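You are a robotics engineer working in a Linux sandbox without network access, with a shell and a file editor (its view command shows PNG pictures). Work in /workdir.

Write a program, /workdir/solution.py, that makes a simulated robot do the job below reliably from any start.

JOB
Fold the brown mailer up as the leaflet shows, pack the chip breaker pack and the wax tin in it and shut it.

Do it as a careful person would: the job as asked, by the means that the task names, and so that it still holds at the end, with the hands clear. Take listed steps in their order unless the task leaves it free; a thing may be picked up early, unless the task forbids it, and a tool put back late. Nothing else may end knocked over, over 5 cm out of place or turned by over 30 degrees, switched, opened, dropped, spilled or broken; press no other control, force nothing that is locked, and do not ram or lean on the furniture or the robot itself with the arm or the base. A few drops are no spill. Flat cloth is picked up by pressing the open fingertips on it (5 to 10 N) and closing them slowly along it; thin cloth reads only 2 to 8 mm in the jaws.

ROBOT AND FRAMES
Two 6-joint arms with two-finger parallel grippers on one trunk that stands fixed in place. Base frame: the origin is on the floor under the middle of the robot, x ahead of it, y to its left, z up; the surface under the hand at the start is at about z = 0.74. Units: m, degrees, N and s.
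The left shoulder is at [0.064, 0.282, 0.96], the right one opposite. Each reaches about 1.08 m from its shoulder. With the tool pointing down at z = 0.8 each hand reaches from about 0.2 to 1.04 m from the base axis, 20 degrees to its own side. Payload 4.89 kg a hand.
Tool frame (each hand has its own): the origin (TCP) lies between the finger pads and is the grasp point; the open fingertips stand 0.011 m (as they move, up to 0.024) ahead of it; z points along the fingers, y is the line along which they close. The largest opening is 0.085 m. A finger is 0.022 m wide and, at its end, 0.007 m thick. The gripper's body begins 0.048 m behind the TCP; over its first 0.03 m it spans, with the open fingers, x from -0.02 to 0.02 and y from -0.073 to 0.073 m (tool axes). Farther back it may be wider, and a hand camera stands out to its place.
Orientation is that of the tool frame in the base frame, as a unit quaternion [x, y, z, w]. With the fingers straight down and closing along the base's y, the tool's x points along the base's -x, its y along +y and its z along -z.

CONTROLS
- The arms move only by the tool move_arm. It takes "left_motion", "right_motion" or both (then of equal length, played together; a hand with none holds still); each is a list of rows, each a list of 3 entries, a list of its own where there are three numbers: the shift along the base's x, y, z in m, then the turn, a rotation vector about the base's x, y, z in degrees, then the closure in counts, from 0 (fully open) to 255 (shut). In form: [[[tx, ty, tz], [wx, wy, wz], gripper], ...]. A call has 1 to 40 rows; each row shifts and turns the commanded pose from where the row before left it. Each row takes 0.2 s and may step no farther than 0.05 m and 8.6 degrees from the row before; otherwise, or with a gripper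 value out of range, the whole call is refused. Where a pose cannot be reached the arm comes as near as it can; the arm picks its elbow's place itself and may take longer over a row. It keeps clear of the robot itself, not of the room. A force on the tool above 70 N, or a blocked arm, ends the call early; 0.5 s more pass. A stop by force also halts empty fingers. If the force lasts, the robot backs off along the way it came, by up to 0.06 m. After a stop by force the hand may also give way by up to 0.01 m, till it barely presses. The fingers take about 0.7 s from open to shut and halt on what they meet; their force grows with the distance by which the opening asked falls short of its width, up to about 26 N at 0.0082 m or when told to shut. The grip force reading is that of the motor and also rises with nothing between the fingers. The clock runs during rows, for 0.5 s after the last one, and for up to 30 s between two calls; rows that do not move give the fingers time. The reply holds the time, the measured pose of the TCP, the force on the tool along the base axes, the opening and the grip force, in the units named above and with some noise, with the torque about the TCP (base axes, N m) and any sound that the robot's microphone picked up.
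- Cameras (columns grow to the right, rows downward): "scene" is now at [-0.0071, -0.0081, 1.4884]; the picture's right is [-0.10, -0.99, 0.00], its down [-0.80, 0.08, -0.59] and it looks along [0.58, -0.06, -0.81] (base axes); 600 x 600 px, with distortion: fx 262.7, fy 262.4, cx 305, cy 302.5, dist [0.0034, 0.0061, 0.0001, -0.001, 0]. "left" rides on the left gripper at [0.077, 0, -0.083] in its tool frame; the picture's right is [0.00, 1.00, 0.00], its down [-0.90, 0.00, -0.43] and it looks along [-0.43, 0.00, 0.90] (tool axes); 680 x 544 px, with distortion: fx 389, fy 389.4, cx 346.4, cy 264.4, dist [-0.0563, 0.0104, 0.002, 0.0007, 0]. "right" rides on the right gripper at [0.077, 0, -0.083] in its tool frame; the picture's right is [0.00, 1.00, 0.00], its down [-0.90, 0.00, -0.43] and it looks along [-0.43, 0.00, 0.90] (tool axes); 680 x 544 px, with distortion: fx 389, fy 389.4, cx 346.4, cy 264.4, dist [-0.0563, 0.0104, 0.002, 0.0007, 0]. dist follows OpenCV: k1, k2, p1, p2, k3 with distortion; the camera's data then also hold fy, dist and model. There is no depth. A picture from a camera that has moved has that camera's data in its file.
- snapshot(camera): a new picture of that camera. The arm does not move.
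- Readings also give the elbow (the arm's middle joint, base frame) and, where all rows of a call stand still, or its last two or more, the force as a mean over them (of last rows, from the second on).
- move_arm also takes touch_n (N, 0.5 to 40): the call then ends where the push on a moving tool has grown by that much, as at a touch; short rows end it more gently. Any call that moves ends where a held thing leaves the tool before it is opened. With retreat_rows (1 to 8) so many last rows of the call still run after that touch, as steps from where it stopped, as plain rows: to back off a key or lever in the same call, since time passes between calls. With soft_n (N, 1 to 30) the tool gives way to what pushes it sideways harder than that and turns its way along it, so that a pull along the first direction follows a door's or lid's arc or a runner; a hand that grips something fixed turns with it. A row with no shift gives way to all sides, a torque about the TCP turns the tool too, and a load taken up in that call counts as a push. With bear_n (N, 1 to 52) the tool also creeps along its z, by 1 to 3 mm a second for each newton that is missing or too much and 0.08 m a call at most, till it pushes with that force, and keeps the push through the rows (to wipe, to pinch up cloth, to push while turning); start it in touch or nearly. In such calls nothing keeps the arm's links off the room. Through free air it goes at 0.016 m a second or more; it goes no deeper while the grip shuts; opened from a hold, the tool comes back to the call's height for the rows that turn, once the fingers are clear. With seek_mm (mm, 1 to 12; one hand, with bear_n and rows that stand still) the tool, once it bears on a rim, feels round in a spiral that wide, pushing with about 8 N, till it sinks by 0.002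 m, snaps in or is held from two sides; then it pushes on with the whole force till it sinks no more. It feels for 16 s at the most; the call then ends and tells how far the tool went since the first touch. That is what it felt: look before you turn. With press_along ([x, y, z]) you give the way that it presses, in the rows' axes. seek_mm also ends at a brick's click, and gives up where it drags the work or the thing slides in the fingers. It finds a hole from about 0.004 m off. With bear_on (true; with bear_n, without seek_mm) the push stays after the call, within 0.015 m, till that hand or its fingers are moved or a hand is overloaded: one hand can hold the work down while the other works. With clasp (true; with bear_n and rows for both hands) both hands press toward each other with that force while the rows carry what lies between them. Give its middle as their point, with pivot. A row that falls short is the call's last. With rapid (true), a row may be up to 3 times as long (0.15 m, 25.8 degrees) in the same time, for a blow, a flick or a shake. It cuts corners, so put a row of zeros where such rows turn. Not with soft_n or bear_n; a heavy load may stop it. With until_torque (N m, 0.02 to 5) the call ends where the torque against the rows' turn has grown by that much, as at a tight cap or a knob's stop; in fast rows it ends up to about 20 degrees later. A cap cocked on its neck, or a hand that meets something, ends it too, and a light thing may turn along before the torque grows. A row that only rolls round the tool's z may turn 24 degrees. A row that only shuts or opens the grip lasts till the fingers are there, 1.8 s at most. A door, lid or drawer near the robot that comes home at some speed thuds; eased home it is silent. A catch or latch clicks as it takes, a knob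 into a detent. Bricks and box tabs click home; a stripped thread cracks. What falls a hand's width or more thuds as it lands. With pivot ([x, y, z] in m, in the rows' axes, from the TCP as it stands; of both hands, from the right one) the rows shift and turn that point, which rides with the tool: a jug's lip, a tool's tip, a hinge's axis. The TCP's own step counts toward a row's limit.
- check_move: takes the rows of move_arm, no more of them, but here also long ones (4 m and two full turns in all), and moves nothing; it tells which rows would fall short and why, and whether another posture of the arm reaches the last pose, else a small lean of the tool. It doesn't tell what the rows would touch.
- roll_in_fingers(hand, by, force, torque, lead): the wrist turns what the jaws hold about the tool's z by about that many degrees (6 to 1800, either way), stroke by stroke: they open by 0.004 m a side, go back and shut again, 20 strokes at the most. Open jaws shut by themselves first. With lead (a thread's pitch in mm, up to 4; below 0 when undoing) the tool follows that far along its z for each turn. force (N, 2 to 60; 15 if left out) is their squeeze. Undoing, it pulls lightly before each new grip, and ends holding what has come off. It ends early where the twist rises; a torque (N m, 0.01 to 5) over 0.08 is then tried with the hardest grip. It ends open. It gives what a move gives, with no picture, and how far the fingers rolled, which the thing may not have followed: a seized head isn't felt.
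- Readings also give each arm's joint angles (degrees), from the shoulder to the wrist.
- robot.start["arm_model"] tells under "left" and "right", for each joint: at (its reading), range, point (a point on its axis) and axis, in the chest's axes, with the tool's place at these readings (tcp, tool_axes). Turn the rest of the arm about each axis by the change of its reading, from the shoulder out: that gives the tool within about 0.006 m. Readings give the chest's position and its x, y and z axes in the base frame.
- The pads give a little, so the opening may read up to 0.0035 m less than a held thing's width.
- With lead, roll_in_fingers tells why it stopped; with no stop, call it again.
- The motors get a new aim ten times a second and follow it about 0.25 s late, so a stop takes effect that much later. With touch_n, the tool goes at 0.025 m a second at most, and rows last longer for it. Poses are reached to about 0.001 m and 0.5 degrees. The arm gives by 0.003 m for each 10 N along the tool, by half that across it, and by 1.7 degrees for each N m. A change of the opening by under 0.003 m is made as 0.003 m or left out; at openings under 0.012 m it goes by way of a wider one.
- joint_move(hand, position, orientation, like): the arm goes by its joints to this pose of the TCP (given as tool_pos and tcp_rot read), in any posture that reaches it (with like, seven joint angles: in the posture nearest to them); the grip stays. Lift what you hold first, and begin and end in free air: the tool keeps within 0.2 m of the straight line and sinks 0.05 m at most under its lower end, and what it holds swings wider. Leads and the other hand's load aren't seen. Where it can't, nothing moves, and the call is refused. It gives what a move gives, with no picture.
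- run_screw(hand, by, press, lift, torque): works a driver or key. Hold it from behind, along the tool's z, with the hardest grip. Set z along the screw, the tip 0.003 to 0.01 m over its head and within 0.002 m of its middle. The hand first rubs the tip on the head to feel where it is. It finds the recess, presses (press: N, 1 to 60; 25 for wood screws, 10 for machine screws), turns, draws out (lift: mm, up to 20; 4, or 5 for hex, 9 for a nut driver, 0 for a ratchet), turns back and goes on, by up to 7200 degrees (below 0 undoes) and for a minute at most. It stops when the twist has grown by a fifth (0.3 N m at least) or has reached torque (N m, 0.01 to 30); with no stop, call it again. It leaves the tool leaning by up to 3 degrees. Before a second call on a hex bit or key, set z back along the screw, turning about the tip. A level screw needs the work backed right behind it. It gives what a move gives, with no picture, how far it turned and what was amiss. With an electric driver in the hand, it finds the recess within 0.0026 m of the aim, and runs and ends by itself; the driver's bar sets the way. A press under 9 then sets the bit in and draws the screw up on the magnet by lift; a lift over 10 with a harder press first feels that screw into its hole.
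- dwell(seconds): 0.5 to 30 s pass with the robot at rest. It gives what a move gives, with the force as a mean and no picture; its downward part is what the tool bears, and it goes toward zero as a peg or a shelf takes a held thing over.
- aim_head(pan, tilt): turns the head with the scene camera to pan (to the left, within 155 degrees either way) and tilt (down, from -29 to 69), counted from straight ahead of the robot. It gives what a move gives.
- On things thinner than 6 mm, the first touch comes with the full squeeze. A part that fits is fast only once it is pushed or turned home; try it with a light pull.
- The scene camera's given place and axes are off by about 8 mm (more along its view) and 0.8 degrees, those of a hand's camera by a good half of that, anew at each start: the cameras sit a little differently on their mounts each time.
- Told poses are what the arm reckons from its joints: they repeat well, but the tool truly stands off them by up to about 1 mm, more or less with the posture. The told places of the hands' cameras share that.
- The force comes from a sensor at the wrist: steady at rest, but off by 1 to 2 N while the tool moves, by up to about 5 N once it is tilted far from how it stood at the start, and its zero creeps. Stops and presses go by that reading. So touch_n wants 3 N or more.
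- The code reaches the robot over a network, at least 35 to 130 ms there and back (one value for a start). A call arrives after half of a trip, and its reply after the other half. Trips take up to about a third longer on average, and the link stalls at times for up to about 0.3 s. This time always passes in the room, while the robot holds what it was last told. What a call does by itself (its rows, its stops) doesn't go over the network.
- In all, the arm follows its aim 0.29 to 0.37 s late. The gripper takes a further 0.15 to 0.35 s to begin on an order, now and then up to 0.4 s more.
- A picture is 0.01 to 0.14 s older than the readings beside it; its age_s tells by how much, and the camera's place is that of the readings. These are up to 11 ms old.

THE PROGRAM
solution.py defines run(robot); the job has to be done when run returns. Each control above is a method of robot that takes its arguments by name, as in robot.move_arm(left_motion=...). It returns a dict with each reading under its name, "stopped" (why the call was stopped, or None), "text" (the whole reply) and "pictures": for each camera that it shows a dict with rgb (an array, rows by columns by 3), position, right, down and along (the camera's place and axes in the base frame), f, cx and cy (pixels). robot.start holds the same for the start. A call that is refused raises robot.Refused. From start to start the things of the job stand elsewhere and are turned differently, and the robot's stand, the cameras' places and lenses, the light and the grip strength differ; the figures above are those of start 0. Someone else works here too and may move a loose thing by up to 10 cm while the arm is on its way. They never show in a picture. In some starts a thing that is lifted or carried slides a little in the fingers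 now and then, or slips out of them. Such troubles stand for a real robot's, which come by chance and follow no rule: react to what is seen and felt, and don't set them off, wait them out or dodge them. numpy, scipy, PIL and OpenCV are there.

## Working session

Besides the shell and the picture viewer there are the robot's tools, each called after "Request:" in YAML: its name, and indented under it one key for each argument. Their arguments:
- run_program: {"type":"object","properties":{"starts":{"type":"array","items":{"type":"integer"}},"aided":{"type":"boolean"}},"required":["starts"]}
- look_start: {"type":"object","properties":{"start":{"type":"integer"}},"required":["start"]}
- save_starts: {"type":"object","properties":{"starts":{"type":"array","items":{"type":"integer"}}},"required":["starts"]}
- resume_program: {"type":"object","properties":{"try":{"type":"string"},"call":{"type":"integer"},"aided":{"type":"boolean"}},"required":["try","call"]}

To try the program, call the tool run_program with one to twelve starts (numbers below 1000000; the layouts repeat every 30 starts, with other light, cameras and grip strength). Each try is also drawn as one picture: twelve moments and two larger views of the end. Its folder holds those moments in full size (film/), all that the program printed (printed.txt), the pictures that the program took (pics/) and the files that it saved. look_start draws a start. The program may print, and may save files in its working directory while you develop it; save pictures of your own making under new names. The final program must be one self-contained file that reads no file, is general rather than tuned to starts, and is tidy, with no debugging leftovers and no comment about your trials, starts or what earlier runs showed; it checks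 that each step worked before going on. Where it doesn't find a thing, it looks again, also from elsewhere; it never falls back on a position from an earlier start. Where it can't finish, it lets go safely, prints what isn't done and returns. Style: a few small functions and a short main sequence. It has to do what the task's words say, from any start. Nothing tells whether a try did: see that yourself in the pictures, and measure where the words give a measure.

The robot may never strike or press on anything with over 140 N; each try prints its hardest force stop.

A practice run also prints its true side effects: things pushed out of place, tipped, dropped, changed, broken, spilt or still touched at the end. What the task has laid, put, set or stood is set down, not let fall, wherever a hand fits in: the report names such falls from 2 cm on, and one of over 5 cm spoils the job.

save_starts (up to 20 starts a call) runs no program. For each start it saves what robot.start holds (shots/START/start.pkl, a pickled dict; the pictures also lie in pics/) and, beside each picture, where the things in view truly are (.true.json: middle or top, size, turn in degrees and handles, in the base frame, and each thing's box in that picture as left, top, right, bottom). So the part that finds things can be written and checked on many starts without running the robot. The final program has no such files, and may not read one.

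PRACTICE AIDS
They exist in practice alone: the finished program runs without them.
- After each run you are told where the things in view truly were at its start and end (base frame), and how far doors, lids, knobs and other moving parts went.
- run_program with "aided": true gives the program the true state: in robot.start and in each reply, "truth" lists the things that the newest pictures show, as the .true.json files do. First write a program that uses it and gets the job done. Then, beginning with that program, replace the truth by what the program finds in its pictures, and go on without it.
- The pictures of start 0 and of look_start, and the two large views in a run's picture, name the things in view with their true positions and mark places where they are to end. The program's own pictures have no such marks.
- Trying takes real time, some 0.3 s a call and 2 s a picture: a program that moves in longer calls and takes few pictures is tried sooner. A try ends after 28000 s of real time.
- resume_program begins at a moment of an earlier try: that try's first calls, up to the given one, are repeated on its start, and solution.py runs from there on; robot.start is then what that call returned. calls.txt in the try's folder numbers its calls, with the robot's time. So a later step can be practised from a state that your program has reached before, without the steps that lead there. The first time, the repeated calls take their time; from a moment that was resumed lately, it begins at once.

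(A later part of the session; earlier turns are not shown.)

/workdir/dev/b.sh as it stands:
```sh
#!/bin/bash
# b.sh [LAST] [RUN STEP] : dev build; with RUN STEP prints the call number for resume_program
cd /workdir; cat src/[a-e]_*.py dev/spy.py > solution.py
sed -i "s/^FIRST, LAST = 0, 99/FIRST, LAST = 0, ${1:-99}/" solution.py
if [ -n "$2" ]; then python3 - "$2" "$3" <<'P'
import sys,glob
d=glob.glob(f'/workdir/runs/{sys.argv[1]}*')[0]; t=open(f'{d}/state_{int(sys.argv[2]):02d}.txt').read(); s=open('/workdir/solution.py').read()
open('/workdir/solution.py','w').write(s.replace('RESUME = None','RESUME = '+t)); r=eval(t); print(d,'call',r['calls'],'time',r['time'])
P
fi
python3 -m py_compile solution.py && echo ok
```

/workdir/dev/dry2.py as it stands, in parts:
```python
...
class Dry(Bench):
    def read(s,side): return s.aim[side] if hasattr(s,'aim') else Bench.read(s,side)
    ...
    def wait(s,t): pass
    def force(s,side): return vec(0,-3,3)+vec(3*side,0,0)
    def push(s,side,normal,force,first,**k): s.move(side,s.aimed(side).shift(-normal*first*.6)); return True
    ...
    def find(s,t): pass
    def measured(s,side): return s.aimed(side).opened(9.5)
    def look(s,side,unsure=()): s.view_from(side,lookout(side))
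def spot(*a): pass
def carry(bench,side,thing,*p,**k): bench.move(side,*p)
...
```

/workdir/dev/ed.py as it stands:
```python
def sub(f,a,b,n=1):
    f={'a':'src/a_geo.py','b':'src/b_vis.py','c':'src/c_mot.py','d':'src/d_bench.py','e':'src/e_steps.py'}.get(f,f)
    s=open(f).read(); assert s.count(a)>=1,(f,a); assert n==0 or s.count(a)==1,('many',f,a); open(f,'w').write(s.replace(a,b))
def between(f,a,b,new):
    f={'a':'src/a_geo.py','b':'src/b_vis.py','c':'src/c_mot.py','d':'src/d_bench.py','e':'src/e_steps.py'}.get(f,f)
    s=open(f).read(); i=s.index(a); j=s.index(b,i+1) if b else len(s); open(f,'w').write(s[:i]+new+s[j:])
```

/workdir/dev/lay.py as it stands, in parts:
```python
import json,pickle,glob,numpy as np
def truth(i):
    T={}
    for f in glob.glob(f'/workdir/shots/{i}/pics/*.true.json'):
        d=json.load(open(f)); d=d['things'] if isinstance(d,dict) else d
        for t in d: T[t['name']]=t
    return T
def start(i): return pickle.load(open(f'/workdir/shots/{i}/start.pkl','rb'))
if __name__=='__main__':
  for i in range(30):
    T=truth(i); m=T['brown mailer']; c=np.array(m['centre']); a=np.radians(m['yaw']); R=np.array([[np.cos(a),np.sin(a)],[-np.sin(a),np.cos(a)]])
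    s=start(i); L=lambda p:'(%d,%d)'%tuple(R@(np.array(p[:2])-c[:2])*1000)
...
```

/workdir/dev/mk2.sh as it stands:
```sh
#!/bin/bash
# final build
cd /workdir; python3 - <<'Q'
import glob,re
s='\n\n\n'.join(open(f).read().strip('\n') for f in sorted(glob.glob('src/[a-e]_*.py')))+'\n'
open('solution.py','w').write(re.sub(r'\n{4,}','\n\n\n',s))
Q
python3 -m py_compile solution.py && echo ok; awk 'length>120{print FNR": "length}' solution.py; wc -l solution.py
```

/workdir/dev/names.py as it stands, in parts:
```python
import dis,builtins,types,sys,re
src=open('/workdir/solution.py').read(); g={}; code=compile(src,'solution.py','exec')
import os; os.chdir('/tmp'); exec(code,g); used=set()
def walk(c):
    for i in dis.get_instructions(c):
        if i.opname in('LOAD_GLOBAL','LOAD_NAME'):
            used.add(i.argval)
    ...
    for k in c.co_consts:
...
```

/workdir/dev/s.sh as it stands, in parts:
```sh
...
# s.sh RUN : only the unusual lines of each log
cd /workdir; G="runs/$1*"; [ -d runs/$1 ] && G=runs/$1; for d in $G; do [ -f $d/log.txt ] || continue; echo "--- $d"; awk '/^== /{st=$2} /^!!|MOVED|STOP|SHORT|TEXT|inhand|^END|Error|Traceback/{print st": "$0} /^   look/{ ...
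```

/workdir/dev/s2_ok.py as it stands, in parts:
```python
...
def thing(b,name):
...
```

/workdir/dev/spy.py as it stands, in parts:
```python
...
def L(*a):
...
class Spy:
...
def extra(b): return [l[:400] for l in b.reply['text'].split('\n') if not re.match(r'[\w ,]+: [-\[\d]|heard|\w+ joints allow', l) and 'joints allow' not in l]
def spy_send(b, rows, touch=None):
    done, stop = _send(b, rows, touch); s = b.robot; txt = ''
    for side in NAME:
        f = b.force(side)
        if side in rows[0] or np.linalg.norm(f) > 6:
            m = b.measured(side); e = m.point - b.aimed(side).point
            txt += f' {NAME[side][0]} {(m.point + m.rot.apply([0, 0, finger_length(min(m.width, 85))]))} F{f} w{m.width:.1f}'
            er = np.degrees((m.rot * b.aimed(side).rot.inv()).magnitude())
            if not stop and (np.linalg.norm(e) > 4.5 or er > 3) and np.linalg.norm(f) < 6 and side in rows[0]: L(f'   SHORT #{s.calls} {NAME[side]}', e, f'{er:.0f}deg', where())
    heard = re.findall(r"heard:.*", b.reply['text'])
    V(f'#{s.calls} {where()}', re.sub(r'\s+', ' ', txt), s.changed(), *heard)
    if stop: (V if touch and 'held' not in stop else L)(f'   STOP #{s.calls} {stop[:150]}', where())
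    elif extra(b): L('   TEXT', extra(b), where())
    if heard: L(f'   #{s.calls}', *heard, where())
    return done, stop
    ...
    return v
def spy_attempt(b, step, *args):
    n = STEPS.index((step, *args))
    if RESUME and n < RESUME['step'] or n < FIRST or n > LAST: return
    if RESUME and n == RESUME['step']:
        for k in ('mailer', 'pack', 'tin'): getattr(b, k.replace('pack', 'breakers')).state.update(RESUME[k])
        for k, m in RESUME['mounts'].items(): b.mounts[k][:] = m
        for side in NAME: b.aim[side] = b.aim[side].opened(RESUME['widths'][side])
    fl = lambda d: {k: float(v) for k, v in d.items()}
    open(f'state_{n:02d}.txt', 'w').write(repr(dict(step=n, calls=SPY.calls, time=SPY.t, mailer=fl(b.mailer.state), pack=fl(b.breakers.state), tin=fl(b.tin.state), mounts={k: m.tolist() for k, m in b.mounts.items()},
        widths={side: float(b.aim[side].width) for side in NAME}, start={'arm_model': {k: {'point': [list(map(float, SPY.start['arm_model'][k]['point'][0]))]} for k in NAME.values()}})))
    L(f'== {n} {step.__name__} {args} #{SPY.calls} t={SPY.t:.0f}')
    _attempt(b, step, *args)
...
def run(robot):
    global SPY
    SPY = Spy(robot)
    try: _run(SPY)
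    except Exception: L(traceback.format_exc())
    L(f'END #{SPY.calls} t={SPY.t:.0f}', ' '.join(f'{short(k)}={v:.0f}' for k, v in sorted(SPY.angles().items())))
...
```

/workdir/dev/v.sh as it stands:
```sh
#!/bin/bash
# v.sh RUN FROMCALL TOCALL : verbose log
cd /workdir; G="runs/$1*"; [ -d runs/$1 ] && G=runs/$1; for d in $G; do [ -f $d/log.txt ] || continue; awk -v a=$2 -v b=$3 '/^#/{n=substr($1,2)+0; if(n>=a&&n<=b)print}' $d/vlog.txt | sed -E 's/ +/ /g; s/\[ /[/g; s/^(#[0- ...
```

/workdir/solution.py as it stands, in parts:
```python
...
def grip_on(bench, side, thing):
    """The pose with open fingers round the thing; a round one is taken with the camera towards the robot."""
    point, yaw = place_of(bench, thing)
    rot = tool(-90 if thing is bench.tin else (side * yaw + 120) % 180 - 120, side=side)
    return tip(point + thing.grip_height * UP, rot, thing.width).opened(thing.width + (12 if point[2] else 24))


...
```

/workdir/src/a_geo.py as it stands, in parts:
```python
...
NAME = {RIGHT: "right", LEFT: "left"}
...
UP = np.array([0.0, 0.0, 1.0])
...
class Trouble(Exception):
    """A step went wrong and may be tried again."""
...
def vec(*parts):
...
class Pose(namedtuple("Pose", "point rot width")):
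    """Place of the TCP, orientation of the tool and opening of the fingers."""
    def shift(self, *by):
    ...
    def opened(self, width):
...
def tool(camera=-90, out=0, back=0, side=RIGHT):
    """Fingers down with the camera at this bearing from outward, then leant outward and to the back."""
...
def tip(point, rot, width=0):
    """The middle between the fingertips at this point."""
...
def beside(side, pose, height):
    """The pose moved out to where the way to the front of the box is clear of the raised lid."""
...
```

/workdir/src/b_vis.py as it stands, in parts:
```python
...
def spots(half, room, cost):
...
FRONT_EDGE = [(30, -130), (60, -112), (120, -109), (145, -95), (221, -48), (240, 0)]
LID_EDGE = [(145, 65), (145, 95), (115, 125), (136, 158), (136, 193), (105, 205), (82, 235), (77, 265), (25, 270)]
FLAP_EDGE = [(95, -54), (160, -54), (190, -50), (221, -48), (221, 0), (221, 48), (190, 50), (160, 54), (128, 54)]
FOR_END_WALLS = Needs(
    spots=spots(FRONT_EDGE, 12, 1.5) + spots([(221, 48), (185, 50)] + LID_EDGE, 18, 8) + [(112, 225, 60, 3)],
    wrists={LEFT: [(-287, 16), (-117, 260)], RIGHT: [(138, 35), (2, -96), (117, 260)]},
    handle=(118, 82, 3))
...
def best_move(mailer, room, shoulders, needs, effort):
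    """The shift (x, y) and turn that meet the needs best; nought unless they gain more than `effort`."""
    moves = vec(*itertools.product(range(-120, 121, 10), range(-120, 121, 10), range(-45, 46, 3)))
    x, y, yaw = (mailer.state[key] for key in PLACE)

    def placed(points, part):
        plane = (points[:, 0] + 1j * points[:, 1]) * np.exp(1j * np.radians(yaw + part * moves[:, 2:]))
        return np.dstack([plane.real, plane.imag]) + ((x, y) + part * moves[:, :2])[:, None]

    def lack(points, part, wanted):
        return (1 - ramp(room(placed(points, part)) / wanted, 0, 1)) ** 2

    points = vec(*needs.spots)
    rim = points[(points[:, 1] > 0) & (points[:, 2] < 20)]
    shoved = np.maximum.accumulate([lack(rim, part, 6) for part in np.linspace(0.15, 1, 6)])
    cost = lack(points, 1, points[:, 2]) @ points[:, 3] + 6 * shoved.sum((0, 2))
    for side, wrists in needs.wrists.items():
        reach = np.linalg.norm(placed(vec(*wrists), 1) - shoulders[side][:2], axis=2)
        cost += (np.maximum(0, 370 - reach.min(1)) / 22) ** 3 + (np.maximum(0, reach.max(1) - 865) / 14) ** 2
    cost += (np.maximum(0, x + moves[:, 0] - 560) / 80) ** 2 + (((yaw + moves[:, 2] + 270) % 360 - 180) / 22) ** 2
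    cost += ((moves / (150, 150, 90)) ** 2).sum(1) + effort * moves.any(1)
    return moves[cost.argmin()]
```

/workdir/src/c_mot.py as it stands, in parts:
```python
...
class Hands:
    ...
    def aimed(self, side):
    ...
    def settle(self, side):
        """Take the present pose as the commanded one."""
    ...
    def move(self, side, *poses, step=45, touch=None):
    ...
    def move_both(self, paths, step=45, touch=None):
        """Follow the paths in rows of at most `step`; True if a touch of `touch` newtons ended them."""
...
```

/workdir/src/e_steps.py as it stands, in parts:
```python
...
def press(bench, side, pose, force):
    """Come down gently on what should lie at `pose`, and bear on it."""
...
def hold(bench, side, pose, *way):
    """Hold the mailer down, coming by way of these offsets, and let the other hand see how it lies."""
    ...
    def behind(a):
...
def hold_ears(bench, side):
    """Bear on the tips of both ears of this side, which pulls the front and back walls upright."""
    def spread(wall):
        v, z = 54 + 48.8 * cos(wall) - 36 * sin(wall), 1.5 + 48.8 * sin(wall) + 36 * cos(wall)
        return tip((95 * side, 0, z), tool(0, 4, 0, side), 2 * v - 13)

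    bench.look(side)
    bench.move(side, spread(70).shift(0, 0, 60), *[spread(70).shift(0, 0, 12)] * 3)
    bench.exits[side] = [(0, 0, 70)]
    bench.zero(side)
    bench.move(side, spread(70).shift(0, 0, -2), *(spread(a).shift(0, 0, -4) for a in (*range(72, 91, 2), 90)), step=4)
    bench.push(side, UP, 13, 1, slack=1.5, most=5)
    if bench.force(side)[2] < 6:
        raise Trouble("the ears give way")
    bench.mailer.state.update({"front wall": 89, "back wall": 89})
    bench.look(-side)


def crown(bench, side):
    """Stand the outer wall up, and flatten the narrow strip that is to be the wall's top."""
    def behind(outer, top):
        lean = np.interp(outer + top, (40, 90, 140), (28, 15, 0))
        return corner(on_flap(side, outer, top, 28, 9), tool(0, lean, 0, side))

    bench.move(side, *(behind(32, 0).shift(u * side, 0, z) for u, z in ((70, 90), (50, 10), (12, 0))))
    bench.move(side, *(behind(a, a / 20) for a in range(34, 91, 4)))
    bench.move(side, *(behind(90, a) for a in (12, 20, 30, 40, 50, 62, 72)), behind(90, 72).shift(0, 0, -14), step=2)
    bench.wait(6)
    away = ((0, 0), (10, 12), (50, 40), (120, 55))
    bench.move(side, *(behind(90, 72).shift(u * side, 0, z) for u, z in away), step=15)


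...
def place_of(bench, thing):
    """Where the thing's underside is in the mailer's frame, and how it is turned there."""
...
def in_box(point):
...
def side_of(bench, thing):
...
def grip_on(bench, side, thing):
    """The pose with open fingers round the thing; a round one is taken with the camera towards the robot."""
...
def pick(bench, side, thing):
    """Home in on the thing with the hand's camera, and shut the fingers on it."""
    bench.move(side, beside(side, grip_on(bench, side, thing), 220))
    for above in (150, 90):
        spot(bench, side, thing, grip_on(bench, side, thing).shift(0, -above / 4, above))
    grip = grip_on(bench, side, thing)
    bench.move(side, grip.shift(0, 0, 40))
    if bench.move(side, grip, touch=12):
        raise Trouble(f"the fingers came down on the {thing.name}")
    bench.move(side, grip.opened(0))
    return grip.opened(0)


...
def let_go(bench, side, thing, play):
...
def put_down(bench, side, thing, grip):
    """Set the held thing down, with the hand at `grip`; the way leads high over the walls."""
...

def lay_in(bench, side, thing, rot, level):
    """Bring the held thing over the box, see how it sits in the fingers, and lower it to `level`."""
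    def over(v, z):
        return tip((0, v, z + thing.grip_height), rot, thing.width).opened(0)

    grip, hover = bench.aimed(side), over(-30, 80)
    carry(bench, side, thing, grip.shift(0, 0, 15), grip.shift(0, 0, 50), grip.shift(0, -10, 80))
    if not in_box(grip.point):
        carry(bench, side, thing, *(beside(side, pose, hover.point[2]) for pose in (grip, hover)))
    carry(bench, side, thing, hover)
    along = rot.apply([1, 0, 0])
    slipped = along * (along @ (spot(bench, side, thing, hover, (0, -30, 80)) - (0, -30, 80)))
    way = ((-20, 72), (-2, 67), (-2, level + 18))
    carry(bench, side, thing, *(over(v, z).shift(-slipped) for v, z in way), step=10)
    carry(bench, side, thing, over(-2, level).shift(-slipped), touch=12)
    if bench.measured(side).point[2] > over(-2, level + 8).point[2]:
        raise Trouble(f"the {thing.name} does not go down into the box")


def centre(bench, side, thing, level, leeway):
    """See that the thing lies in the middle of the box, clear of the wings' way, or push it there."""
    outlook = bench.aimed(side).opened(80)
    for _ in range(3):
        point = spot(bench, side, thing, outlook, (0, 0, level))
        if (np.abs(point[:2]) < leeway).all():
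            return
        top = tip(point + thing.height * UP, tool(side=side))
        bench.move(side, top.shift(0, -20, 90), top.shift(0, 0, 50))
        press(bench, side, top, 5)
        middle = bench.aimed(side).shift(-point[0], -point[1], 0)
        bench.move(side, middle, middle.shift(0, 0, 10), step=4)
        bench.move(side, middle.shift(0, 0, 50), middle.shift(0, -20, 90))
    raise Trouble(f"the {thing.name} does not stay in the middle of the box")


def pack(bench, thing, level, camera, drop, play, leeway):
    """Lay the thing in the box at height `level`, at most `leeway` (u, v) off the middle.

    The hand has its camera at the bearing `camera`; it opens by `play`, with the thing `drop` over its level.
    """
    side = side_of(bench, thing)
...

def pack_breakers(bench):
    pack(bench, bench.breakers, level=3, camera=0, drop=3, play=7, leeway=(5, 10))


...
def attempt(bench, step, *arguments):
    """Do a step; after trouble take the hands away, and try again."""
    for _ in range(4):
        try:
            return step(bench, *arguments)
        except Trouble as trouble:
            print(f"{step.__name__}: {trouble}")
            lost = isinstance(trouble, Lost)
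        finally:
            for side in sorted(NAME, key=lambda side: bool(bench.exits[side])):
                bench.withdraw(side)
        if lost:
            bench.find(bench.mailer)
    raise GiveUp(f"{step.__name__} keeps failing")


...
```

```bash
cd /workdir; for r in runs/045_* runs/046_* runs/047_*; do [ -f $r/vlog.txt ] || continue; echo $r; awk '/^== 11/{p=1} /^== 12/{p=0} p' $r/vlog.txt | grep -E "hold_ears|square|crown|!!" | grep -v view_from | head -14 | awk '/crown/{c++} c<=3 && !(c==1 && /crown/) && !(c==2 && /crown/)' | sed -E 's/ +/ /g; s/\[ /[/g; s/lock_side:[0-9]+>//; s/ w[0-9.]+//g; s/:[0-9]+//g' | tail -n +2 | cut -c1-170 | head -6; done
```

```text
runs/045_start0
runs/046_start1
#174 hold_ears r [94.7 0.8 49.6] F[0.7 -1.6 9.1] bacwal=88 frowal=86 lid=-5 Rwin=-1
#175 hold_ears>push r [94.6 0.7 49.4] F[1. -0.7 9.8] 
#176 hold_ears>push r [94.4 0.9 48.2] F[1.6 -1.4 12. ] lid=-7
#177 hold_ears>push r [94.3 1.4 47.4] F[1.3 -1.7 12.9] bacwal=90 frowal=88 lid=-9
#178 hold_ears>push r [94.3 1.3 47.3] F[1.2 -1.3 13. ] 
#183 crown r [95.6 2.7 46.9] F[-0.1 -0.8 10.6] l [-92.6 1.5 61.1] F[0. -7. 32.5] Lwaltop=95
runs/046_start28
runs/046_start4
runs/046_start9
#179 hold_ears r [94.7 0.4 49. ] F[-1.2 -0.9 6.9] bacwal=87 frowal=85 lid=-4 Rwin=-1
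#180 hold_ears>push r [94.5 0.7 48.7] F[0.1 -1.2 9. ] 
#181 hold_ears>push r [94.4 0.6 48.4] F[0.7 -0.7 10.6] 
#182 hold_ears>push r [94.2 0.5 47.4] F[0.8 -0.8 11.4] bacwal=89 frowal=87 lid=-7
#183 hold_ears>push r [94.2 0.6 46.9] F[-0.8 -0.7 12. ] 
#184 hold_ears>push r [94.1 0.8 45.9] F[-0.5 -0.8 12.6] bacwal=91 frowal=89 lid=-10
runs/047_start11
#197 hold_ears r [94.9 0.9 49.3] F[0.3 -1.5 7.8] bacwal=87 frowal=87 lid=-4 Rwin=-1
#198 hold_ears>push r [95.1 1.4 48.8] F[0.3 -1.4 9.5] 
#199 hold_ears>push r [95. 1.3 48.1] F[0.8 -0.9 10.9] frowal=89 lid=-6
#200 hold_ears>push r [95. 1.3 48. ] F[0.7 -0.9 10.9] 
#201 hold_ears>push r [95.2 1.3 47.4] F[-1.2 -1.2 11.2] bacwal=89
#202 hold_ears>push r [95.1 1.5 47.1] F[0.7 -0.9 11.8] lid=-8
runs/047_start18
#195 hold_ears r [94. 0.8 49.4] F[-1.2 -1.2 8. ] bacwal=88 frowal=89 lid=-6 Rwin=-1
#196 hold_ears>push r [93.7 0.8 49.1] F[1.2 -1.2 10.1] 
#197 hold_ears>push r [93.7 0.8 49.1] F[0.6 -1.1 10.3] 
#198 hold_ears>push r [94.2 1.1 48.3] F[-0.6 -1. 11.3] lid=-7
#199 hold_ears>push r [93.9 1.5 47.8] F[1.6 -1.1 12.2] frowal=90
#204 crown r [93.9 2.1 47.6] F[-1.4 -0.8 10.1] l [-94.5 -0.9 61.2] F[-0.2 -9.2 38.2] Lwaltop=95
runs/047_start24
#188 hold_ears r [93.2 1.4 49.6] F[-0.2 1.2 6.6] bacwal=87 frowal=84 lid=-4 Rwin=-1
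#189 hold_ears>push r [93.5 1.5 49.4] F[-1.5 0.4 7.6] 
#190 hold_ears>push r [93.6 1.5 48.5] F[0.7 -0.7 10.4] lid=-5
#191 hold_ears>push r [93.6 1.6 48. ] F[-0.4 -0.4 9.9] bacwal=89 frowal=86 lid=-7
#192 hold_ears>push r [93.4 1.7 47.9] F[1.2 -0.1 11.1] Rbacear=93
#197 crown r [92.4 0.3 46.7] F[-1.1 0.3 10.1] l [-93.3 1.5 60.9] F[-0.3 -7.8 37.6] Lfroear=92 Lwaltop=97 lid=-9
runs/047_start28
#192 hold_ears r [95. 0.9 49.2] F[-0.5 -0. 6.4] bacwal=87 frowal=85 lid=-4 Rwin=-1
#193 hold_ears>push r [94.9 1.5 48.8] F[-0.4 -0.4 9.4] 
#194 hold_ears>push r [95.5 1.6 48.3] F[-2. -0.5 10.3] 
#195 hold_ears>push r [95.2 1.6 47.8] F[-0.7 -0.6 11.1] frowal=86 lid=-6
#196 hold_ears>push r [95.2 1.6 47.4] F[0. -0.6 11. ] bacwal=89
#197 hold_ears>push r [95.3 1.4 47. ] F[-0.1 -0.5 12.1] lid=-8
runs/047_start4
#203 hold_ears r [93.9 0.3 49.1] F[0.5 -0.6 7.2] bacwal=88 frowal=89 lid=-5 Rwin=-1
#204 hold_ears>push r [94.1 0.7 48.9] F[-0.5 -2.1 9.5] 
#205 hold_ears>push r [94.1 0.6 48.4] F[1.1 -0.9 11.4] 
#206 hold_ears>push r [94.1 0.7 48.3] F[1. -0.8 11.2] 
#207 hold_ears>push r [94.2 0.8 48.1] F[-0.8 -0.9 11.1] 
#208 hold_ears>push r [93.9 1.6 47.1] F[1.3 -0.8 12.7] bacwal=90 frowal=91 lid=-8
runs/047_start5
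#192 hold_ears r [94.1 0.9 48.9] F[1. -0.8 7.1] bacwal=88 frowal=87 lid=-5 Rwin=-0
#193 hold_ears>push r [94.1 0.7 48.7] F[0.8 -0.6 8.6] 
#194 hold_ears>push r [94.4 0.5 48.2] F[0.5 -0.8 10.6] 
#195 hold_ears>push r [94.3 0.3 47.4] F[0.8 -0.9 11.9] bacwal=90 frowal=89 lid=-8
#200 crown r [93.8 1. 46.8] F[1. -0.3 8.8] l [-91.6 -0.4 60.9] F[-0.1 -7.3 37. ] Linnwal=26 Lwaltop=95
```

```bash
cd /workdir; for r in 049_start13 049_start6 049_start8; do echo $r; for h in l r; do awk -v h=$h '/^== /{st=$2} /withdraw/{ if (match($0, " " h " \\[[^]]*\\]")) { s=substr($0,RSTART+4,RLENGTH-5); n=split(s,a," "); if (a[3]>270) o[st]=sprintf("%d:%.1f,%.1f,%.1f",st,(a[1]<0?a[1]+200:a[1]-200),a[2]-10,a[3]-280)} } END{printf "%s ",h; for(i=1;i<20;i++) if(i in o) printf "%s ",o[i]; print ""}' runs/$r/vlog.txt; done; done
```

```text
049_start13
l 1:0.5,0.4,-0.2 2:0.6,0.2,0.6 3:0.6,-1.2,-0.3 4:0.6,0.1,-0.1 5:0.4,0.3,0.0 6:-0.4,0.4,0.0 7:0.0,1.0,-0.5 8:0.5,-0.3,-0.4 9:0.5,1.1,-1.2 10:1.4,-0.7,-1.4 11:3.1,-1.6,-3.3 
r 1:-0.7,-1.2,-0.5 2:-1.0,-2.1,0.7 3:-0.1,0.9,-0.1 4:-0.2,-0.8,0.3 5:-0.9,0.3,0.0 6:0.1,0.0,0.1 7:-0.4,0.6,-0.5 8:-0.3,0.1,0.4 9:0.7,0.7,-1.1 10:0.7,-0.3,-0.4 11:0.3,0.1,0.0 
049_start6
l 1:0.5,-0.6,0.3 2:0.9,-0.7,0.5 3:0.4,0.1,0.4 4:0.0,0.3,0.2 5:0.5,-0.3,-0.1 6:-0.1,0.1,0.0 7:0.5,0.4,-0.7 8:0.3,0.5,-0.9 9:0.2,0.2,-1.2 10:-0.7,0.1,-0.5 11:-0.2,1.6,-1.9 12:-0.8,-0.2,0.1 13:0.6,0.1,-0.7 14:-0.4,1.0,-0.9 15:-0.2,-0.3,-0.3 16:-0.9,-0.3,-0.9 17:0.2,0.6,-0.1 18:-0.3,0.4,-0.8 19:-0.1,0.3,-0.5 
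r 1:0.2,1.6,0.4 2:-0.2,1.0,0.4 3:0.4,0.8,-0.2 4:-0.6,0.3,0.5 5:-0.7,1.3,-0.1 6:-0.4,1.3,-0.1 7:0.7,0.0,-0.9 8:0.7,-0.3,-0.3 9:-0.1,-0.7,-0.6 10:0.0,-0.4,-0.2 11:-0.3,0.4,-0.8 12:0.5,-0.2,-1.2 13:0.4,-0.4,-2.2 14:-0.4,-0.6,-0.4 15:1.0,-0.5,0.3 16:0.8,0.1,0.0 17:-0.1,0.4,-0.6 18:0.9,0.4,-0.8 19:0.7,0.5,-1.5 
049_start8
l 1:-0.1,-0.5,0.2 2:-0.4,-0.6,-0.5 3:0.4,-0.9,0.0 4:-0.8,-0.6,0.2 5:0.6,-0.3,0.1 6:0.1,0.4,0.2 7:0.4,1.0,0.0 8:0.4,-0.5,0.1 9:1.1,0.7,-0.6 10:0.0,0.3,-0.7 11:0.0,1.1,-0.7 12:0.0,0.9,0.0 13:0.2,0.1,-1.2 14:0.4,0.9,-1.7 15:-0.4,0.0,-1.1 16:-0.1,-0.3,-1.5 17:-1.2,0.5,-0.7 18:-0.1,-0.5,-0.6 19:-0.2,0.4,-0.8 
r 1:-0.9,0.0,0.2 2:-0.6,-0.3,0.3 3:0.7,0.3,-0.4 4:-0.6,-0.4,0.3 5:-1.2,-0.3,0.3 6:-0.9,0.9,0.5 7:-0.5,1.1,-0.5 8:-0.3,0.5,0.2 9:-1.0,-0.6,-0.3 10:0.1,-0.7,0.2 11:-0.9,0.0,-0.7 12:-1.1,0.5,-0.6 13:0.4,-0.5,-0.3 14:0.8,-0.2,-0.3 15:0.3,-0.5,0.1 16:-0.7,0.1,-0.2 17:-0.1,0.5,-0.7 18:-0.6,0.1,-0.7 19:-1.2,-1.0,0.4 
```

```bash
cd /workdir; grep -H "STOP.*held thing.*\(carry\|put_down\)" runs/04[5-9]*/log.txt | cut -c1-230 | sed -E 's/; the commanded pose is now the measured one//'; W=170 dev/v.sh 049_start10 273 278 | sed -E 's/ r \[.*w0.0 l/ l/'; W=170 dev/v.sh 049_start2 265 269| sed -E 's/ r \[.*w0.0 l/ l/'; grep -E "^(27[3-7]) " runs/049_start10/calls.txt;  grep -H "MOVED" runs/04[5-9]*/log.txt | grep -v "slide\|carry\|put_down\|withdraw" | cut -c1-170; grep -H "inhand" runs/04[5-9]*/log.txt | awk -F'[][]' '{split($2,a," "); if (a[3]<25 && (a[1]>3||a[1]<-3)) print}' | cut -c1-150
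```

```text
runs/045_start0/log.txt:   STOP #284 stopped in row 4 (right hand): the held thing left the tool pack_tin:1001>pack:980>carry:948
runs/049_start10/log.txt:   STOP #276 stopped in row 11 (left hand): the held thing left the tool pack_breakers:1181>pack:1171>lay_in:1132>carry:1086
runs/049_start2/log.txt:   STOP #267 stopped in row 5 (left hand): the held thing left the tool pack_breakers:1181>pack:1171>lay_in:1130>carry:1086
#273 1181>pack:1169>pick:1079 l [-311.3 177.5 14.1] F[-1.1 0.6 0.4] w78.9 
#274 1181>pack:1169>pick:1081 l [-311.5 177.1 7.2] F[-1.3 -0.1 0.5] w55.1 
#275 1181>pack:1171>lay_in:1130>carry:1086 l [-312.3 167.4 87.6] F[-1.2 -0.1 -1. ] w55.1 
#276 1181>pack:1171>lay_in:1132>carry:1086 l [-250.4 2.9 83.4] F[-0.8 0.9 0. ] w0.0 
#277 1181>pack:1171>lay_in:1132>carry:1086 r [90.3 -2.6 61.7] F[2.3 -6.1 30.8] w0.0 
#278 1181>pack:1171>lay_in:1132>carry:1086 l [-250.4 -30.6 84.2] F[-1.2 0.6 -0.3] w0.0 
#265 1181>pack:1169>pick:1079 l [-253.8 196.2 14.8] F[-0.5 0.7 -1.2] w79.6 
#266 1181>pack:1169>pick:1081 l [-253.8 196.1 8.3] F[-0.8 0.5 2.5] w55.1 
#267 1181>pack:1171>lay_in:1130>carry:1086 l [-253.7 186.5 83.7] F[-0.4 1.2 -1.6] w0.0 
#268 1181>pack:1171>lay_in:1130>carry:1086 r [91.4 -4.1 62.1] F[4.1 -4.8 31.9] w0.0 
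#269 1181>pack:1171>lay_in:1130>carry:1086 l [-254. 186.1 83.7] F[-0.1 1. -1.4] w0.0 
273 654.6 s move_arm
274 656.9 s move_arm
275 658.7 s move_arm
276 662.2 s move_arm
277 663.8 s move_arm
runs/048_start18/log.txt:   MOVED #218 brown mailer by [ 85. 153.  -1.] yaw 7.0 tilt 1 find:623>outlooks:611
runs/049_start12/log.txt:   MOVED #285 chip breaker pack by [29. 21.  0.] yaw 0.0 tilt 0 pack_breakers:1181>pack:1169>pick:1078
runs/049_start12/log.txt:   MOVED #286 chip breaker pack by [48. 35.  0.] yaw 0.0 tilt 0 pack_breakers:1181>pack:1169>pick:1079
runs/047_start18/log.txt:   inhand #288 chip breaker pack [-42.9   0.3  21. ] tilt 0
runs/047_start18/log.txt:   inhand #290 chip breaker pack [-35.3  -0.1  19.9] tilt 1
runs/047_start18/log.txt:   inhand #291 chip breaker pack [-26.1  -1.    6. ] tilt 32
runs/047_start18/log.txt:   inhand #292 chip breaker pack [-24.9  -1.    0.9] tilt 32
runs/047_start18/log.txt:   inhand #293 chip breaker pack [-24.5  -0.7   1.3] tilt 32
runs/047_start4/log.txt:   inhand #297 chip breaker pack [-12.6   0.1  19.5] tilt 0
```

```bash
cd /workdir; for r in runs/04[5-9]_*; do [ -f $r/log.txt ] && grep "MOVED.*brown mailer" $r/log.txt | grep -o "slide:[0-9]*.*" | sed "s|^|${r:5:3} |"; done | sort | uniq -c; grep -H "MOVED" runs/04[5-9]*/log.txt | grep "withdraw" | cut -c1-170; grep -H "MOVED" runs/04[5-9]*/log.txt | grep -v "brown mailer\|pack:\|put_down" | cut -c1-170
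```

```text
      3 046 slide:658
     13 047 slide:664
     19 048 slide:669
     11 049 slide:713
```

```bash
cd /workdir; python3 - <<'P'
exec(open('/workdir/dev/ed.py').read())
sub('b','''LID_EDGE = [(145, 65), (145, 95), (115, 125), (136, 158), (136, 193), (105, 205), (82, 235), (77, 265), (25, 270)]
''','''BACK_EDGE = [(221, 48), (185, 50), (145, 65), (145, 95), (115, 125), (136, 158), (136, 193), (105, 205), (82, 235)]
TUCK_EDGE = [(77, 265), (25, 270)]
''')
sub('b','''    spots=spots(FRONT_EDGE, 12, 1.5) + spots([(221, 48), (185, 50)] + LID_EDGE, 18, 8) + [(112, 225, 60, 3)],
''','''    spots=spots(FRONT_EDGE, 12, 1.5) + spots(BACK_EDGE, 18, 8) + spots(TUCK_EDGE, 36, 14) + [(112, 225, 60, 3)],
''')
sub('b','(points[:, 2] < 20)','(points[:, 2] < 40)')
sub('e','''    bench.move(side, spread(70).shift(0, 0, -2), *(spread(a).shift(0, 0, -4) for a in (*range(72, 91, 2), 90)), step=4)
    bench.push(side, UP, 13, 1, slack=1.5, most=5)
    if bench.force(side)[2] < 6:
        raise Trouble("the ears give way")
    bench.mailer.state.update({"front wall": 89, "back wall": 89})
''','''    bench.move(side, spread(70).shift(0, 0, -2), *(spread(a).shift(0, 0, -3) for a in (*range(72, 91, 2), 90)), step=4)
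    if not bench.push(side, UP, 8.5, 1, slack=2, most=6):
        raise Trouble("the ears give way")
    bench.mailer.state.update({"front wall": 87, "back wall": 88})
''')
sub('e','''    bench.move(side, *(behind(90, a) for a in (12, 20, 30, 40, 50, 62, 72)), behind(90, 72).shift(0, 0, -14), step=2)
    bench.wait(6)
    away = ((0, 0), (10, 12), (50, 40), (120, 55))
    bench.move(side, *(behind(90, 72).shift(u * side, 0, z) for u, z in away), step=15)
''','''    bent = behind(90, 72)
    bench.move(side, *(behind(90, a) for a in (12, 20, 30, 40, 50, 62)), bent, bent.shift(0, 0, -14), step=2)
    if bench.measured(side).point[2] > tip((0, 0, 62.3), tool()).point[2]:
        # The strip has caught on the front wall, which leans back out as the other hand eases off.
        bench.move_both({side: [behind(90, 50)] * 3, -side: [bench.aimed(-side).shift(0, 0, 1.2)]}, step=2)
        bench.move(side, bent, bent.shift(0, 0, -14), step=2)
    bench.wait(6)
    bench.move(side, *(bent.shift(u * side, 0, z) for u, z in ((0, 0), (10, 12), (50, 40), (120, 55))), step=15)
''')
between('e','def lay_in','def pack_breakers','''def lay_in(bench, side, thing, rot, level):
    """Bring the held thing up beside the box, see how it sits in the fingers, and lower it in to `level`."""
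    def over(u, v, z):
        return tip((u, v, z + thing.grip_height), rot, thing.width).opened(0)

    grip = bench.aimed(side)
    waiting = (0 if in_box(grip.point) else 250 * side, -30, 80)
    hover = over(*waiting)
    carry(bench, side, thing, grip.shift(0, 0, 15), grip.shift(0, 0, 50), grip.shift(0, -10, 80))
    carry(bench, side, thing, *[beside(side, grip, hover.point[2])] * bool(waiting[0]), hover)
    along = rot.apply([1, 0, 0])
    off = along * (along @ (spot(bench, side, thing, hover, waiting) - waiting))
    carry(bench, side, thing, over(0, -30, 80).shift(-off))
    carry(bench, side, thing, *(over(0, v, z).shift(-off) for v, z in ((-20, 72), (-2, 67), (-2, level + 18))), step=10)
    carry(bench, side, thing, over(0, -2, level).shift(-off), touch=12)
    if bench.measured(side).point[2] > over(0, -2, level + 8).point[2]:
        raise Trouble(f"the {thing.name} does not go down into the box")


def centre(bench, side, thing, rot, level, leeway):
    """See that the thing lies in the middle of the box, clear of the wings' way, or push it there."""
    for _ in range(3):
        point = spot(bench, side, thing, Pose(vec(0, -32, 122), rot, 80), (0, 0, level))
        if (np.abs(point[:2]) < leeway).all():
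            return
        top = tip(point + thing.height * UP, tool(side=side))
        bench.move(side, top.shift(0, -20, 90), top.shift(0, 0, 50))
        press(bench, side, top, 5)
        middle = bench.aimed(side).shift(-point[0], -point[1], 0)
        bench.move(side, middle, middle.shift(0, 0, 10), step=4)
        bench.move(side, middle.shift(0, 0, 50), middle.shift(0, -20, 90))
    raise Trouble(f"the {thing.name} does not stay in the middle of the box")


def pack(bench, thing, level, camera, drop, play, leeway):
    """Lay the thing in the box at height `level`, at most `leeway` (u, v) off the middle.

    The hand has its camera at the bearing `camera`; it opens by `play`, with the thing `drop` over its level.
    """
    side = side_of(bench, thing)
    rot = tool(camera, side=side)
    bench.look(-side)
    hold(bench, -side, tip((-95 * side, -5, 62), tool(-90, 30, 0, -side)), (-20 * side, 0, 100), (0, 0, 20))
    if in_box(place_of(bench, thing)[0]):
        bench.move(side, Pose(vec(0, -40, 200), rot, 0))
        centre(bench, side, thing, rot, level, (5, 5))
    grip = pick(bench, side, thing)
    try:
        lay_in(bench, side, thing, rot, level + drop)
    except Trouble:
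        if bench.measured(side).width > 5:
            put_down(bench, side, thing, grip)
        raise
    let_go(bench, side, thing, play)
    centre(bench, side, thing, rot, level, leeway)


''')
sub('e','''    bench.move(side, beside(side, grip_on(bench, side, thing), 220))
    for above in (150, 90):
        spot(bench, side, thing, grip_on(bench, side, thing).shift(0, -above / 4, above))
    grip = grip_on(bench, side, thing)
    bench.move(side, grip.shift(0, 0, 40))
''','''    if not in_box(place_of(bench, thing)[0]):
        bench.move(side, beside(side, grip_on(bench, side, thing), 220))
        for above in (150, 90):
            spot(bench, side, thing, grip_on(bench, side, thing).shift(0, -above / 4, above))
    grip = grip_on(bench, side, thing)
    bench.move(side, grip.shift(0, -15, 80), grip.shift(0, 0, 55), grip.shift(0, 0, 40))
''')
sub('e','''        if lost:
            bench.find(bench.mailer)
''','''        for side in NAME:
            bench.settle(side)
        if lost:
            bench.find(bench.mailer)
''')
P
python3 dev/v8.py; cat dev/dry2.py | head -30
```

```text
 0 gap   29 room  23 move  -10    0   0 -> gap   36 room  30 at 541,  -8,-103 e125 |  1 gap   36 room  18 move  -10    0   0 -> gap   46 room  27 at 392, -19, -88 e152
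 2 gap  nan room  50 move   10   10 -24 -> gap  nan room  44 at 405,  -4, -89 e151 |  3 gap   -1 room  17 move  -20  -20   3 -> gap   20 room  34 at 416,-110, -98 e147
 4 gap    2 room  16 move  -10    0   0 -> gap   12 room  25 at 347,  10,-108 e148 |  5 gap  nan room  81 move   40   60 -27 -> gap  nan room  40 at 355, 127, -95 e157
 6 gap  nan room  16 move  -10   20 -15 -> gap  nan room  29 at 456,  73, -88 e147 |  7 gap   -4 room  17 move  -20  -20   3 -> gap   17 room  31 at 351, -37, -97 e151
 8 gap  nan room  20 move   10  -50   6 -> gap  nan room  28 at 493, -26, -90 e137 |  9 gap   15 room  16 move  -30  -70  42 -> gap   25 room  38 at 529,  -7, -76 e142
10 gap  nan room  77 move   20    0 -15 -> gap  nan room  61 at 572, -39, -89 e125 | 11 gap   90 room  84 move   10    0  30 -> gap   66 room  45 at 335, -61, -93 e153
12 gap   53 room  54 move   20    0   6 -> gap   36 room  37 at 385,  76, -93 e153 | 13 gap  nan room  21 move    0   30 -15 -> gap  nan room  27 at 396, 120, -93 e153
14 gap  nan room  38 move  -10   40 -27 -> gap  nan room  41 at 392, -97, -86 e149 | 15 gap   -0 room  16 move  -30    0  -9 -> gap   31 room  35 at 370,  -5, -97 e150
16 gap    9 room  16 move  -20    0  -3 -> gap   31 room  34 at 347,  21, -96 e155 | 17 gap   79 room  68 move   30  -20  12 -> gap   49 room  41 at 347, -25, -97 e152
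18 gap   57 room  16 move   10   80 -45 -> gap   28 room  25 at 354, 168, -98 e156 | 19 gap   15 room  17 move  -10   80 -15 -> gap   34 room  32 at 449,  43, -90 e146
20 gap   31 room  27 move    0   40  -3 -> gap   34 room  31 at 343,  24,-105 e149 | 21 gap   10 room  17 move  -10   50 -15 -> gap   30 room  32 at 461, 107, -93 e143
22 gap  nan room  33 move   10    0  12 -> gap  nan room  28 at 449, -73, -89 e140 | 23 gap   78 room  22 move   20  -10 -12 -> gap   63 room  53 at 389,  50, -90 e155
24 gap  nan room  20 move    0   20 -33 -> gap  nan room  38 at 400, 215, -90 e153 | 25 gap   49 room  56 move   20    0  15 -> gap   33 room  38 at 393, -30, -90 e150
26 gap  nan room  16 move  -10  -90   3 -> gap  nan room  30 at 453,  -7, -83 e148 | 27 gap   47 room  20 move  -20  -50   9 -> gap   37 room  30 at 577,  12, -99 e119
28 gap  nan room  18 move  -60 -120  27 -> gap  nan room  38 at 598,-111, -71 e129 | 29 gap  nan room  38 move   10   20 -15 -> gap  nan room  34 at 447, -18, -92 e142
"offline reach check: dry2.py [layouts] ; poses from dev/goals.pkl, or x,y,yaw given as a:b:c"
import sys,glob,pickle; sys.path[:0]=['/workdir/dev']
for f in sorted(glob.glob('/workdir/src/[a-e]_*.py')): exec(open(f).read())
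from lay import truth,start
from ik import Arm
import inspect
class R: 
    def __init__(s,i): s.start=start(i)
class Dry(Bench):
    def read(s,side): return s.aim[side] if hasattr(s,'aim') else Bench.read(s,side)
    def send(s,rows,touch=None):
        f=sys._getframe()
        while f.f_back.f_code.co_name!='attempt': f=f.f_back
        for r in rows: s.aim.update(r); s.rec.append((f'{s.step}',dict(s.aim),f.f_lineno-f.f_code.co_firstlineno))
        return len(rows),None
    def wait(s,t): pass
    def force(s,side): return vec(0,-3,3)+vec(3*side,0,0)
    def push(s,side,normal,force,first,**k): s.move(side,s.aimed(side).shift(-normal*first*.6)); return True
    def view(s,c): return None
    def find(s,t): pass
    def measured(s,side): return s.aimed(side).opened(9.5)
    def look(s,side,unsure=()): s.view_from(side,lookout(side))
def spot(*a): pass
def carry(bench,side,thing,*p,**k): bench.move(side,*p)
def segd(P,Q):
    f=lambda P:np.vstack([np.linspace(a,b,8) for a,b in zip(P[:-1],P[1:])]); return np.linalg.norm(f(P)[:,None]-f(Q)[None],axis=2).min()
goals=pickle.load(open('/workdir/dev/goals.pkl','rb'))
def record(i,g):
    r=R(i); b=Dry(r); b.rec=[]; T=truth(i); b.mailer.state.update(x=g[0],y=g[1],yaw=g[2])
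    for t,n in ((b.breakers,'chip breaker pack'),(b.tin,'wax tin')): t.state.update(x=1000*T[n]['centre'][0],y=1000*T[n]['centre'][1],yaw=T[n]['yaw'])
```

```bash
cd /workdir; python3 - <<'P'
exec(open('/workdir/dev/ed.py').read())
sub('e','(12 if point[2] else 24)','(12 if in_box(point) else 24)')
sub('dev/spy.py','def spy_attempt(','''FAULTS = {}
_carry, _count = carry, {}
def carry(bench, side, thing, *poses, **k):
    n = _count[thing.name] = _count.get(thing.name, 0) + 1
    f = FAULTS.get(SPY.key)
    if f and f[0] in thing.name and f[1] == n:
        L(f'!! FAULT {f} #{SPY.calls}'); a = bench.aimed(side); goal = poses[f[2]]
        bench.move(side, *poses[:f[2]], goal.shift((a.point - goal.point) * f[3]), **k)
        bench.move(side, bench.aimed(side).opened(thing.width + 6)); bench.move(side, bench.aimed(side).opened(0)); poses = poses[f[2]:]
    _carry(bench, side, thing, *poses, **k)
def spy_attempt(''')
sub('dev/spy.py','    SPY = Spy(robot)\n','''    SPY = Spy(robot); c = SPY.T.get('brown mailer', {}).get('centre', (0, 0)); SPY.key = min(FAULTS or [None], key=lambda k: k and np.hypot(k[0] - c[0], k[1] - c[1]))
    if SPY.key and np.hypot(SPY.key[0] - c[0], SPY.key[1] - c[1]) > 0.002: SPY.key = None
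''')
import sys; sys.path[:0]=['dev']
from lay import truth
F={15:('pack',4,1,0),16:('tin',4,1,0),19:('pack',3,0,0),20:('tin',3,0,0),21:('pack',3,0,0.35)}
open('dev/faults.txt','w').write(repr({tuple(truth(i)['brown mailer']['centre'][:2]):f for i,f in F.items()}))
P
cat dev/faults.txt; dev/mk2.sh; python3 dev/names.py; dev/b.sh; python3 - <<'P'
s=open('/workdir/solution.py').read(); open('/workdir/solution.py','w').write(s.replace('FAULTS = {}','FAULTS = '+open('/workdir/dev/faults.txt').read()))
P
grep -c "^FAULTS = {(" solution.py
```

```text
{(0.4, -0.005): ('pack', 4, 1, 0), (0.367, 0.021): ('tin', 4, 1, 0), (0.459, -0.037): ('pack', 3, 0, 0), (0.343, -0.016): ('tin', 3, 0, 0), (0.471, 0.057): ('pack', 3, 0, 0.35)}ok
1315 solution.py
unused ['run']
ok
1
```

```bash
cd /workdir && ls && ls dev && wc -l src/*.py solution.py && grep -n "^FAULTS" solution.py && cat dev/faults.txt && cat dev/b.sh dev/mk2.sh
```

```text
__pycache__
dev
pics
runs
shots
solution.py
src
start0
v
b.sh
c1.py
clear.py
col.py
crown.py
dry.py
dry2.py
e1.py
ed.py
faults.txt
goals.pkl
h2.py
ik.py
l.sh
lay.py
lg.sh
lib0.py
lib1.py
lock.py
lv.py
mk.sh
mk2.sh
mont.py
names.py
p2.py
p2_ok.py
poses.py
r.py
reach.pkl
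reach.py
reach2.py
reach3.py
reach4.py
rect.py
s.sh
s2.py
s2_ok.py
spy.py
steps.py
summ.py
t1.py
t2.py
t3.py
t4.py
top.py
v.sh
v1.py
v2.py
v3.py
v4.py
v5.py
v6.py
v7.py
v8.py
vt.py
x1.py
x2.py
   101 src/a_geo.py
   401 src/b_vis.py
   117 src/c_mot.py
    79 src/d_bench.py
   616 src/e_steps.py
  1457 solution.py
  2771 total
1424:FAULTS = {(0.4, -0.005): ('pack', 4, 1, 0), (0.367, 0.021): ('tin', 4, 1, 0), (0.459, -0.037): ('pack', 3, 0, 0), (0.343, -0.016): ('tin', 3, 0, 0), (0.471, 0.057): ('pack', 3, 0, 0.35)}
{(0.4, -0.005): ('pack', 4, 1, 0), (0.367, 0.021): ('tin', 4, 1, 0), (0.459, -0.037): ('pack', 3, 0, 0), (0.343, -0.016): ('tin', 3, 0, 0), (0.471, 0.057): ('pack', 3, 0, 0.35)}#!/bin/bash
# b.sh [LAST] [RUN STEP] : dev build; with RUN STEP prints the call number for resume_program
cd /workdir; cat src/[a-e]_*.py dev/spy.py > solution.py
sed -i "s/^FIRST, LAST = 0, 99/FIRST, LAST = 0, ${1:-99}/" solution.py
if [ -n "$2" ]; then python3 - "$2" "$3" <<'P'
import sys,glob
d=glob.glob(f'/workdir/runs/{sys.argv[1]}*')[0]; t=open(f'{d}/state_{int(sys.argv[2]):02d}.txt').read(); s=open('/workdir/solution.py').read()
open('/workdir/solution.py','w').write(s.replace('RESUME = None','RESUME = '+t)); r=eval(t); print(d,'call',r['calls'],'time',r['time'])
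P
fi
python3 -m py_compile solution.py && echo ok
#!/bin/bash
# final build
cd /workdir; python3 - <<'Q'
import glob,re
s='\n\n\n'.join(open(f).read().strip('\n') for f in sorted(glob.glob('src/[a-e]_*.py')))+'\n'
open('solution.py','w').write(re.sub(r'\n{4,}','\n\n\n',s))
Q
python3 -m py_compile solution.py && echo ok; awk 'length>120{print FNR": "length}' solution.py; wc -l solution.py
```

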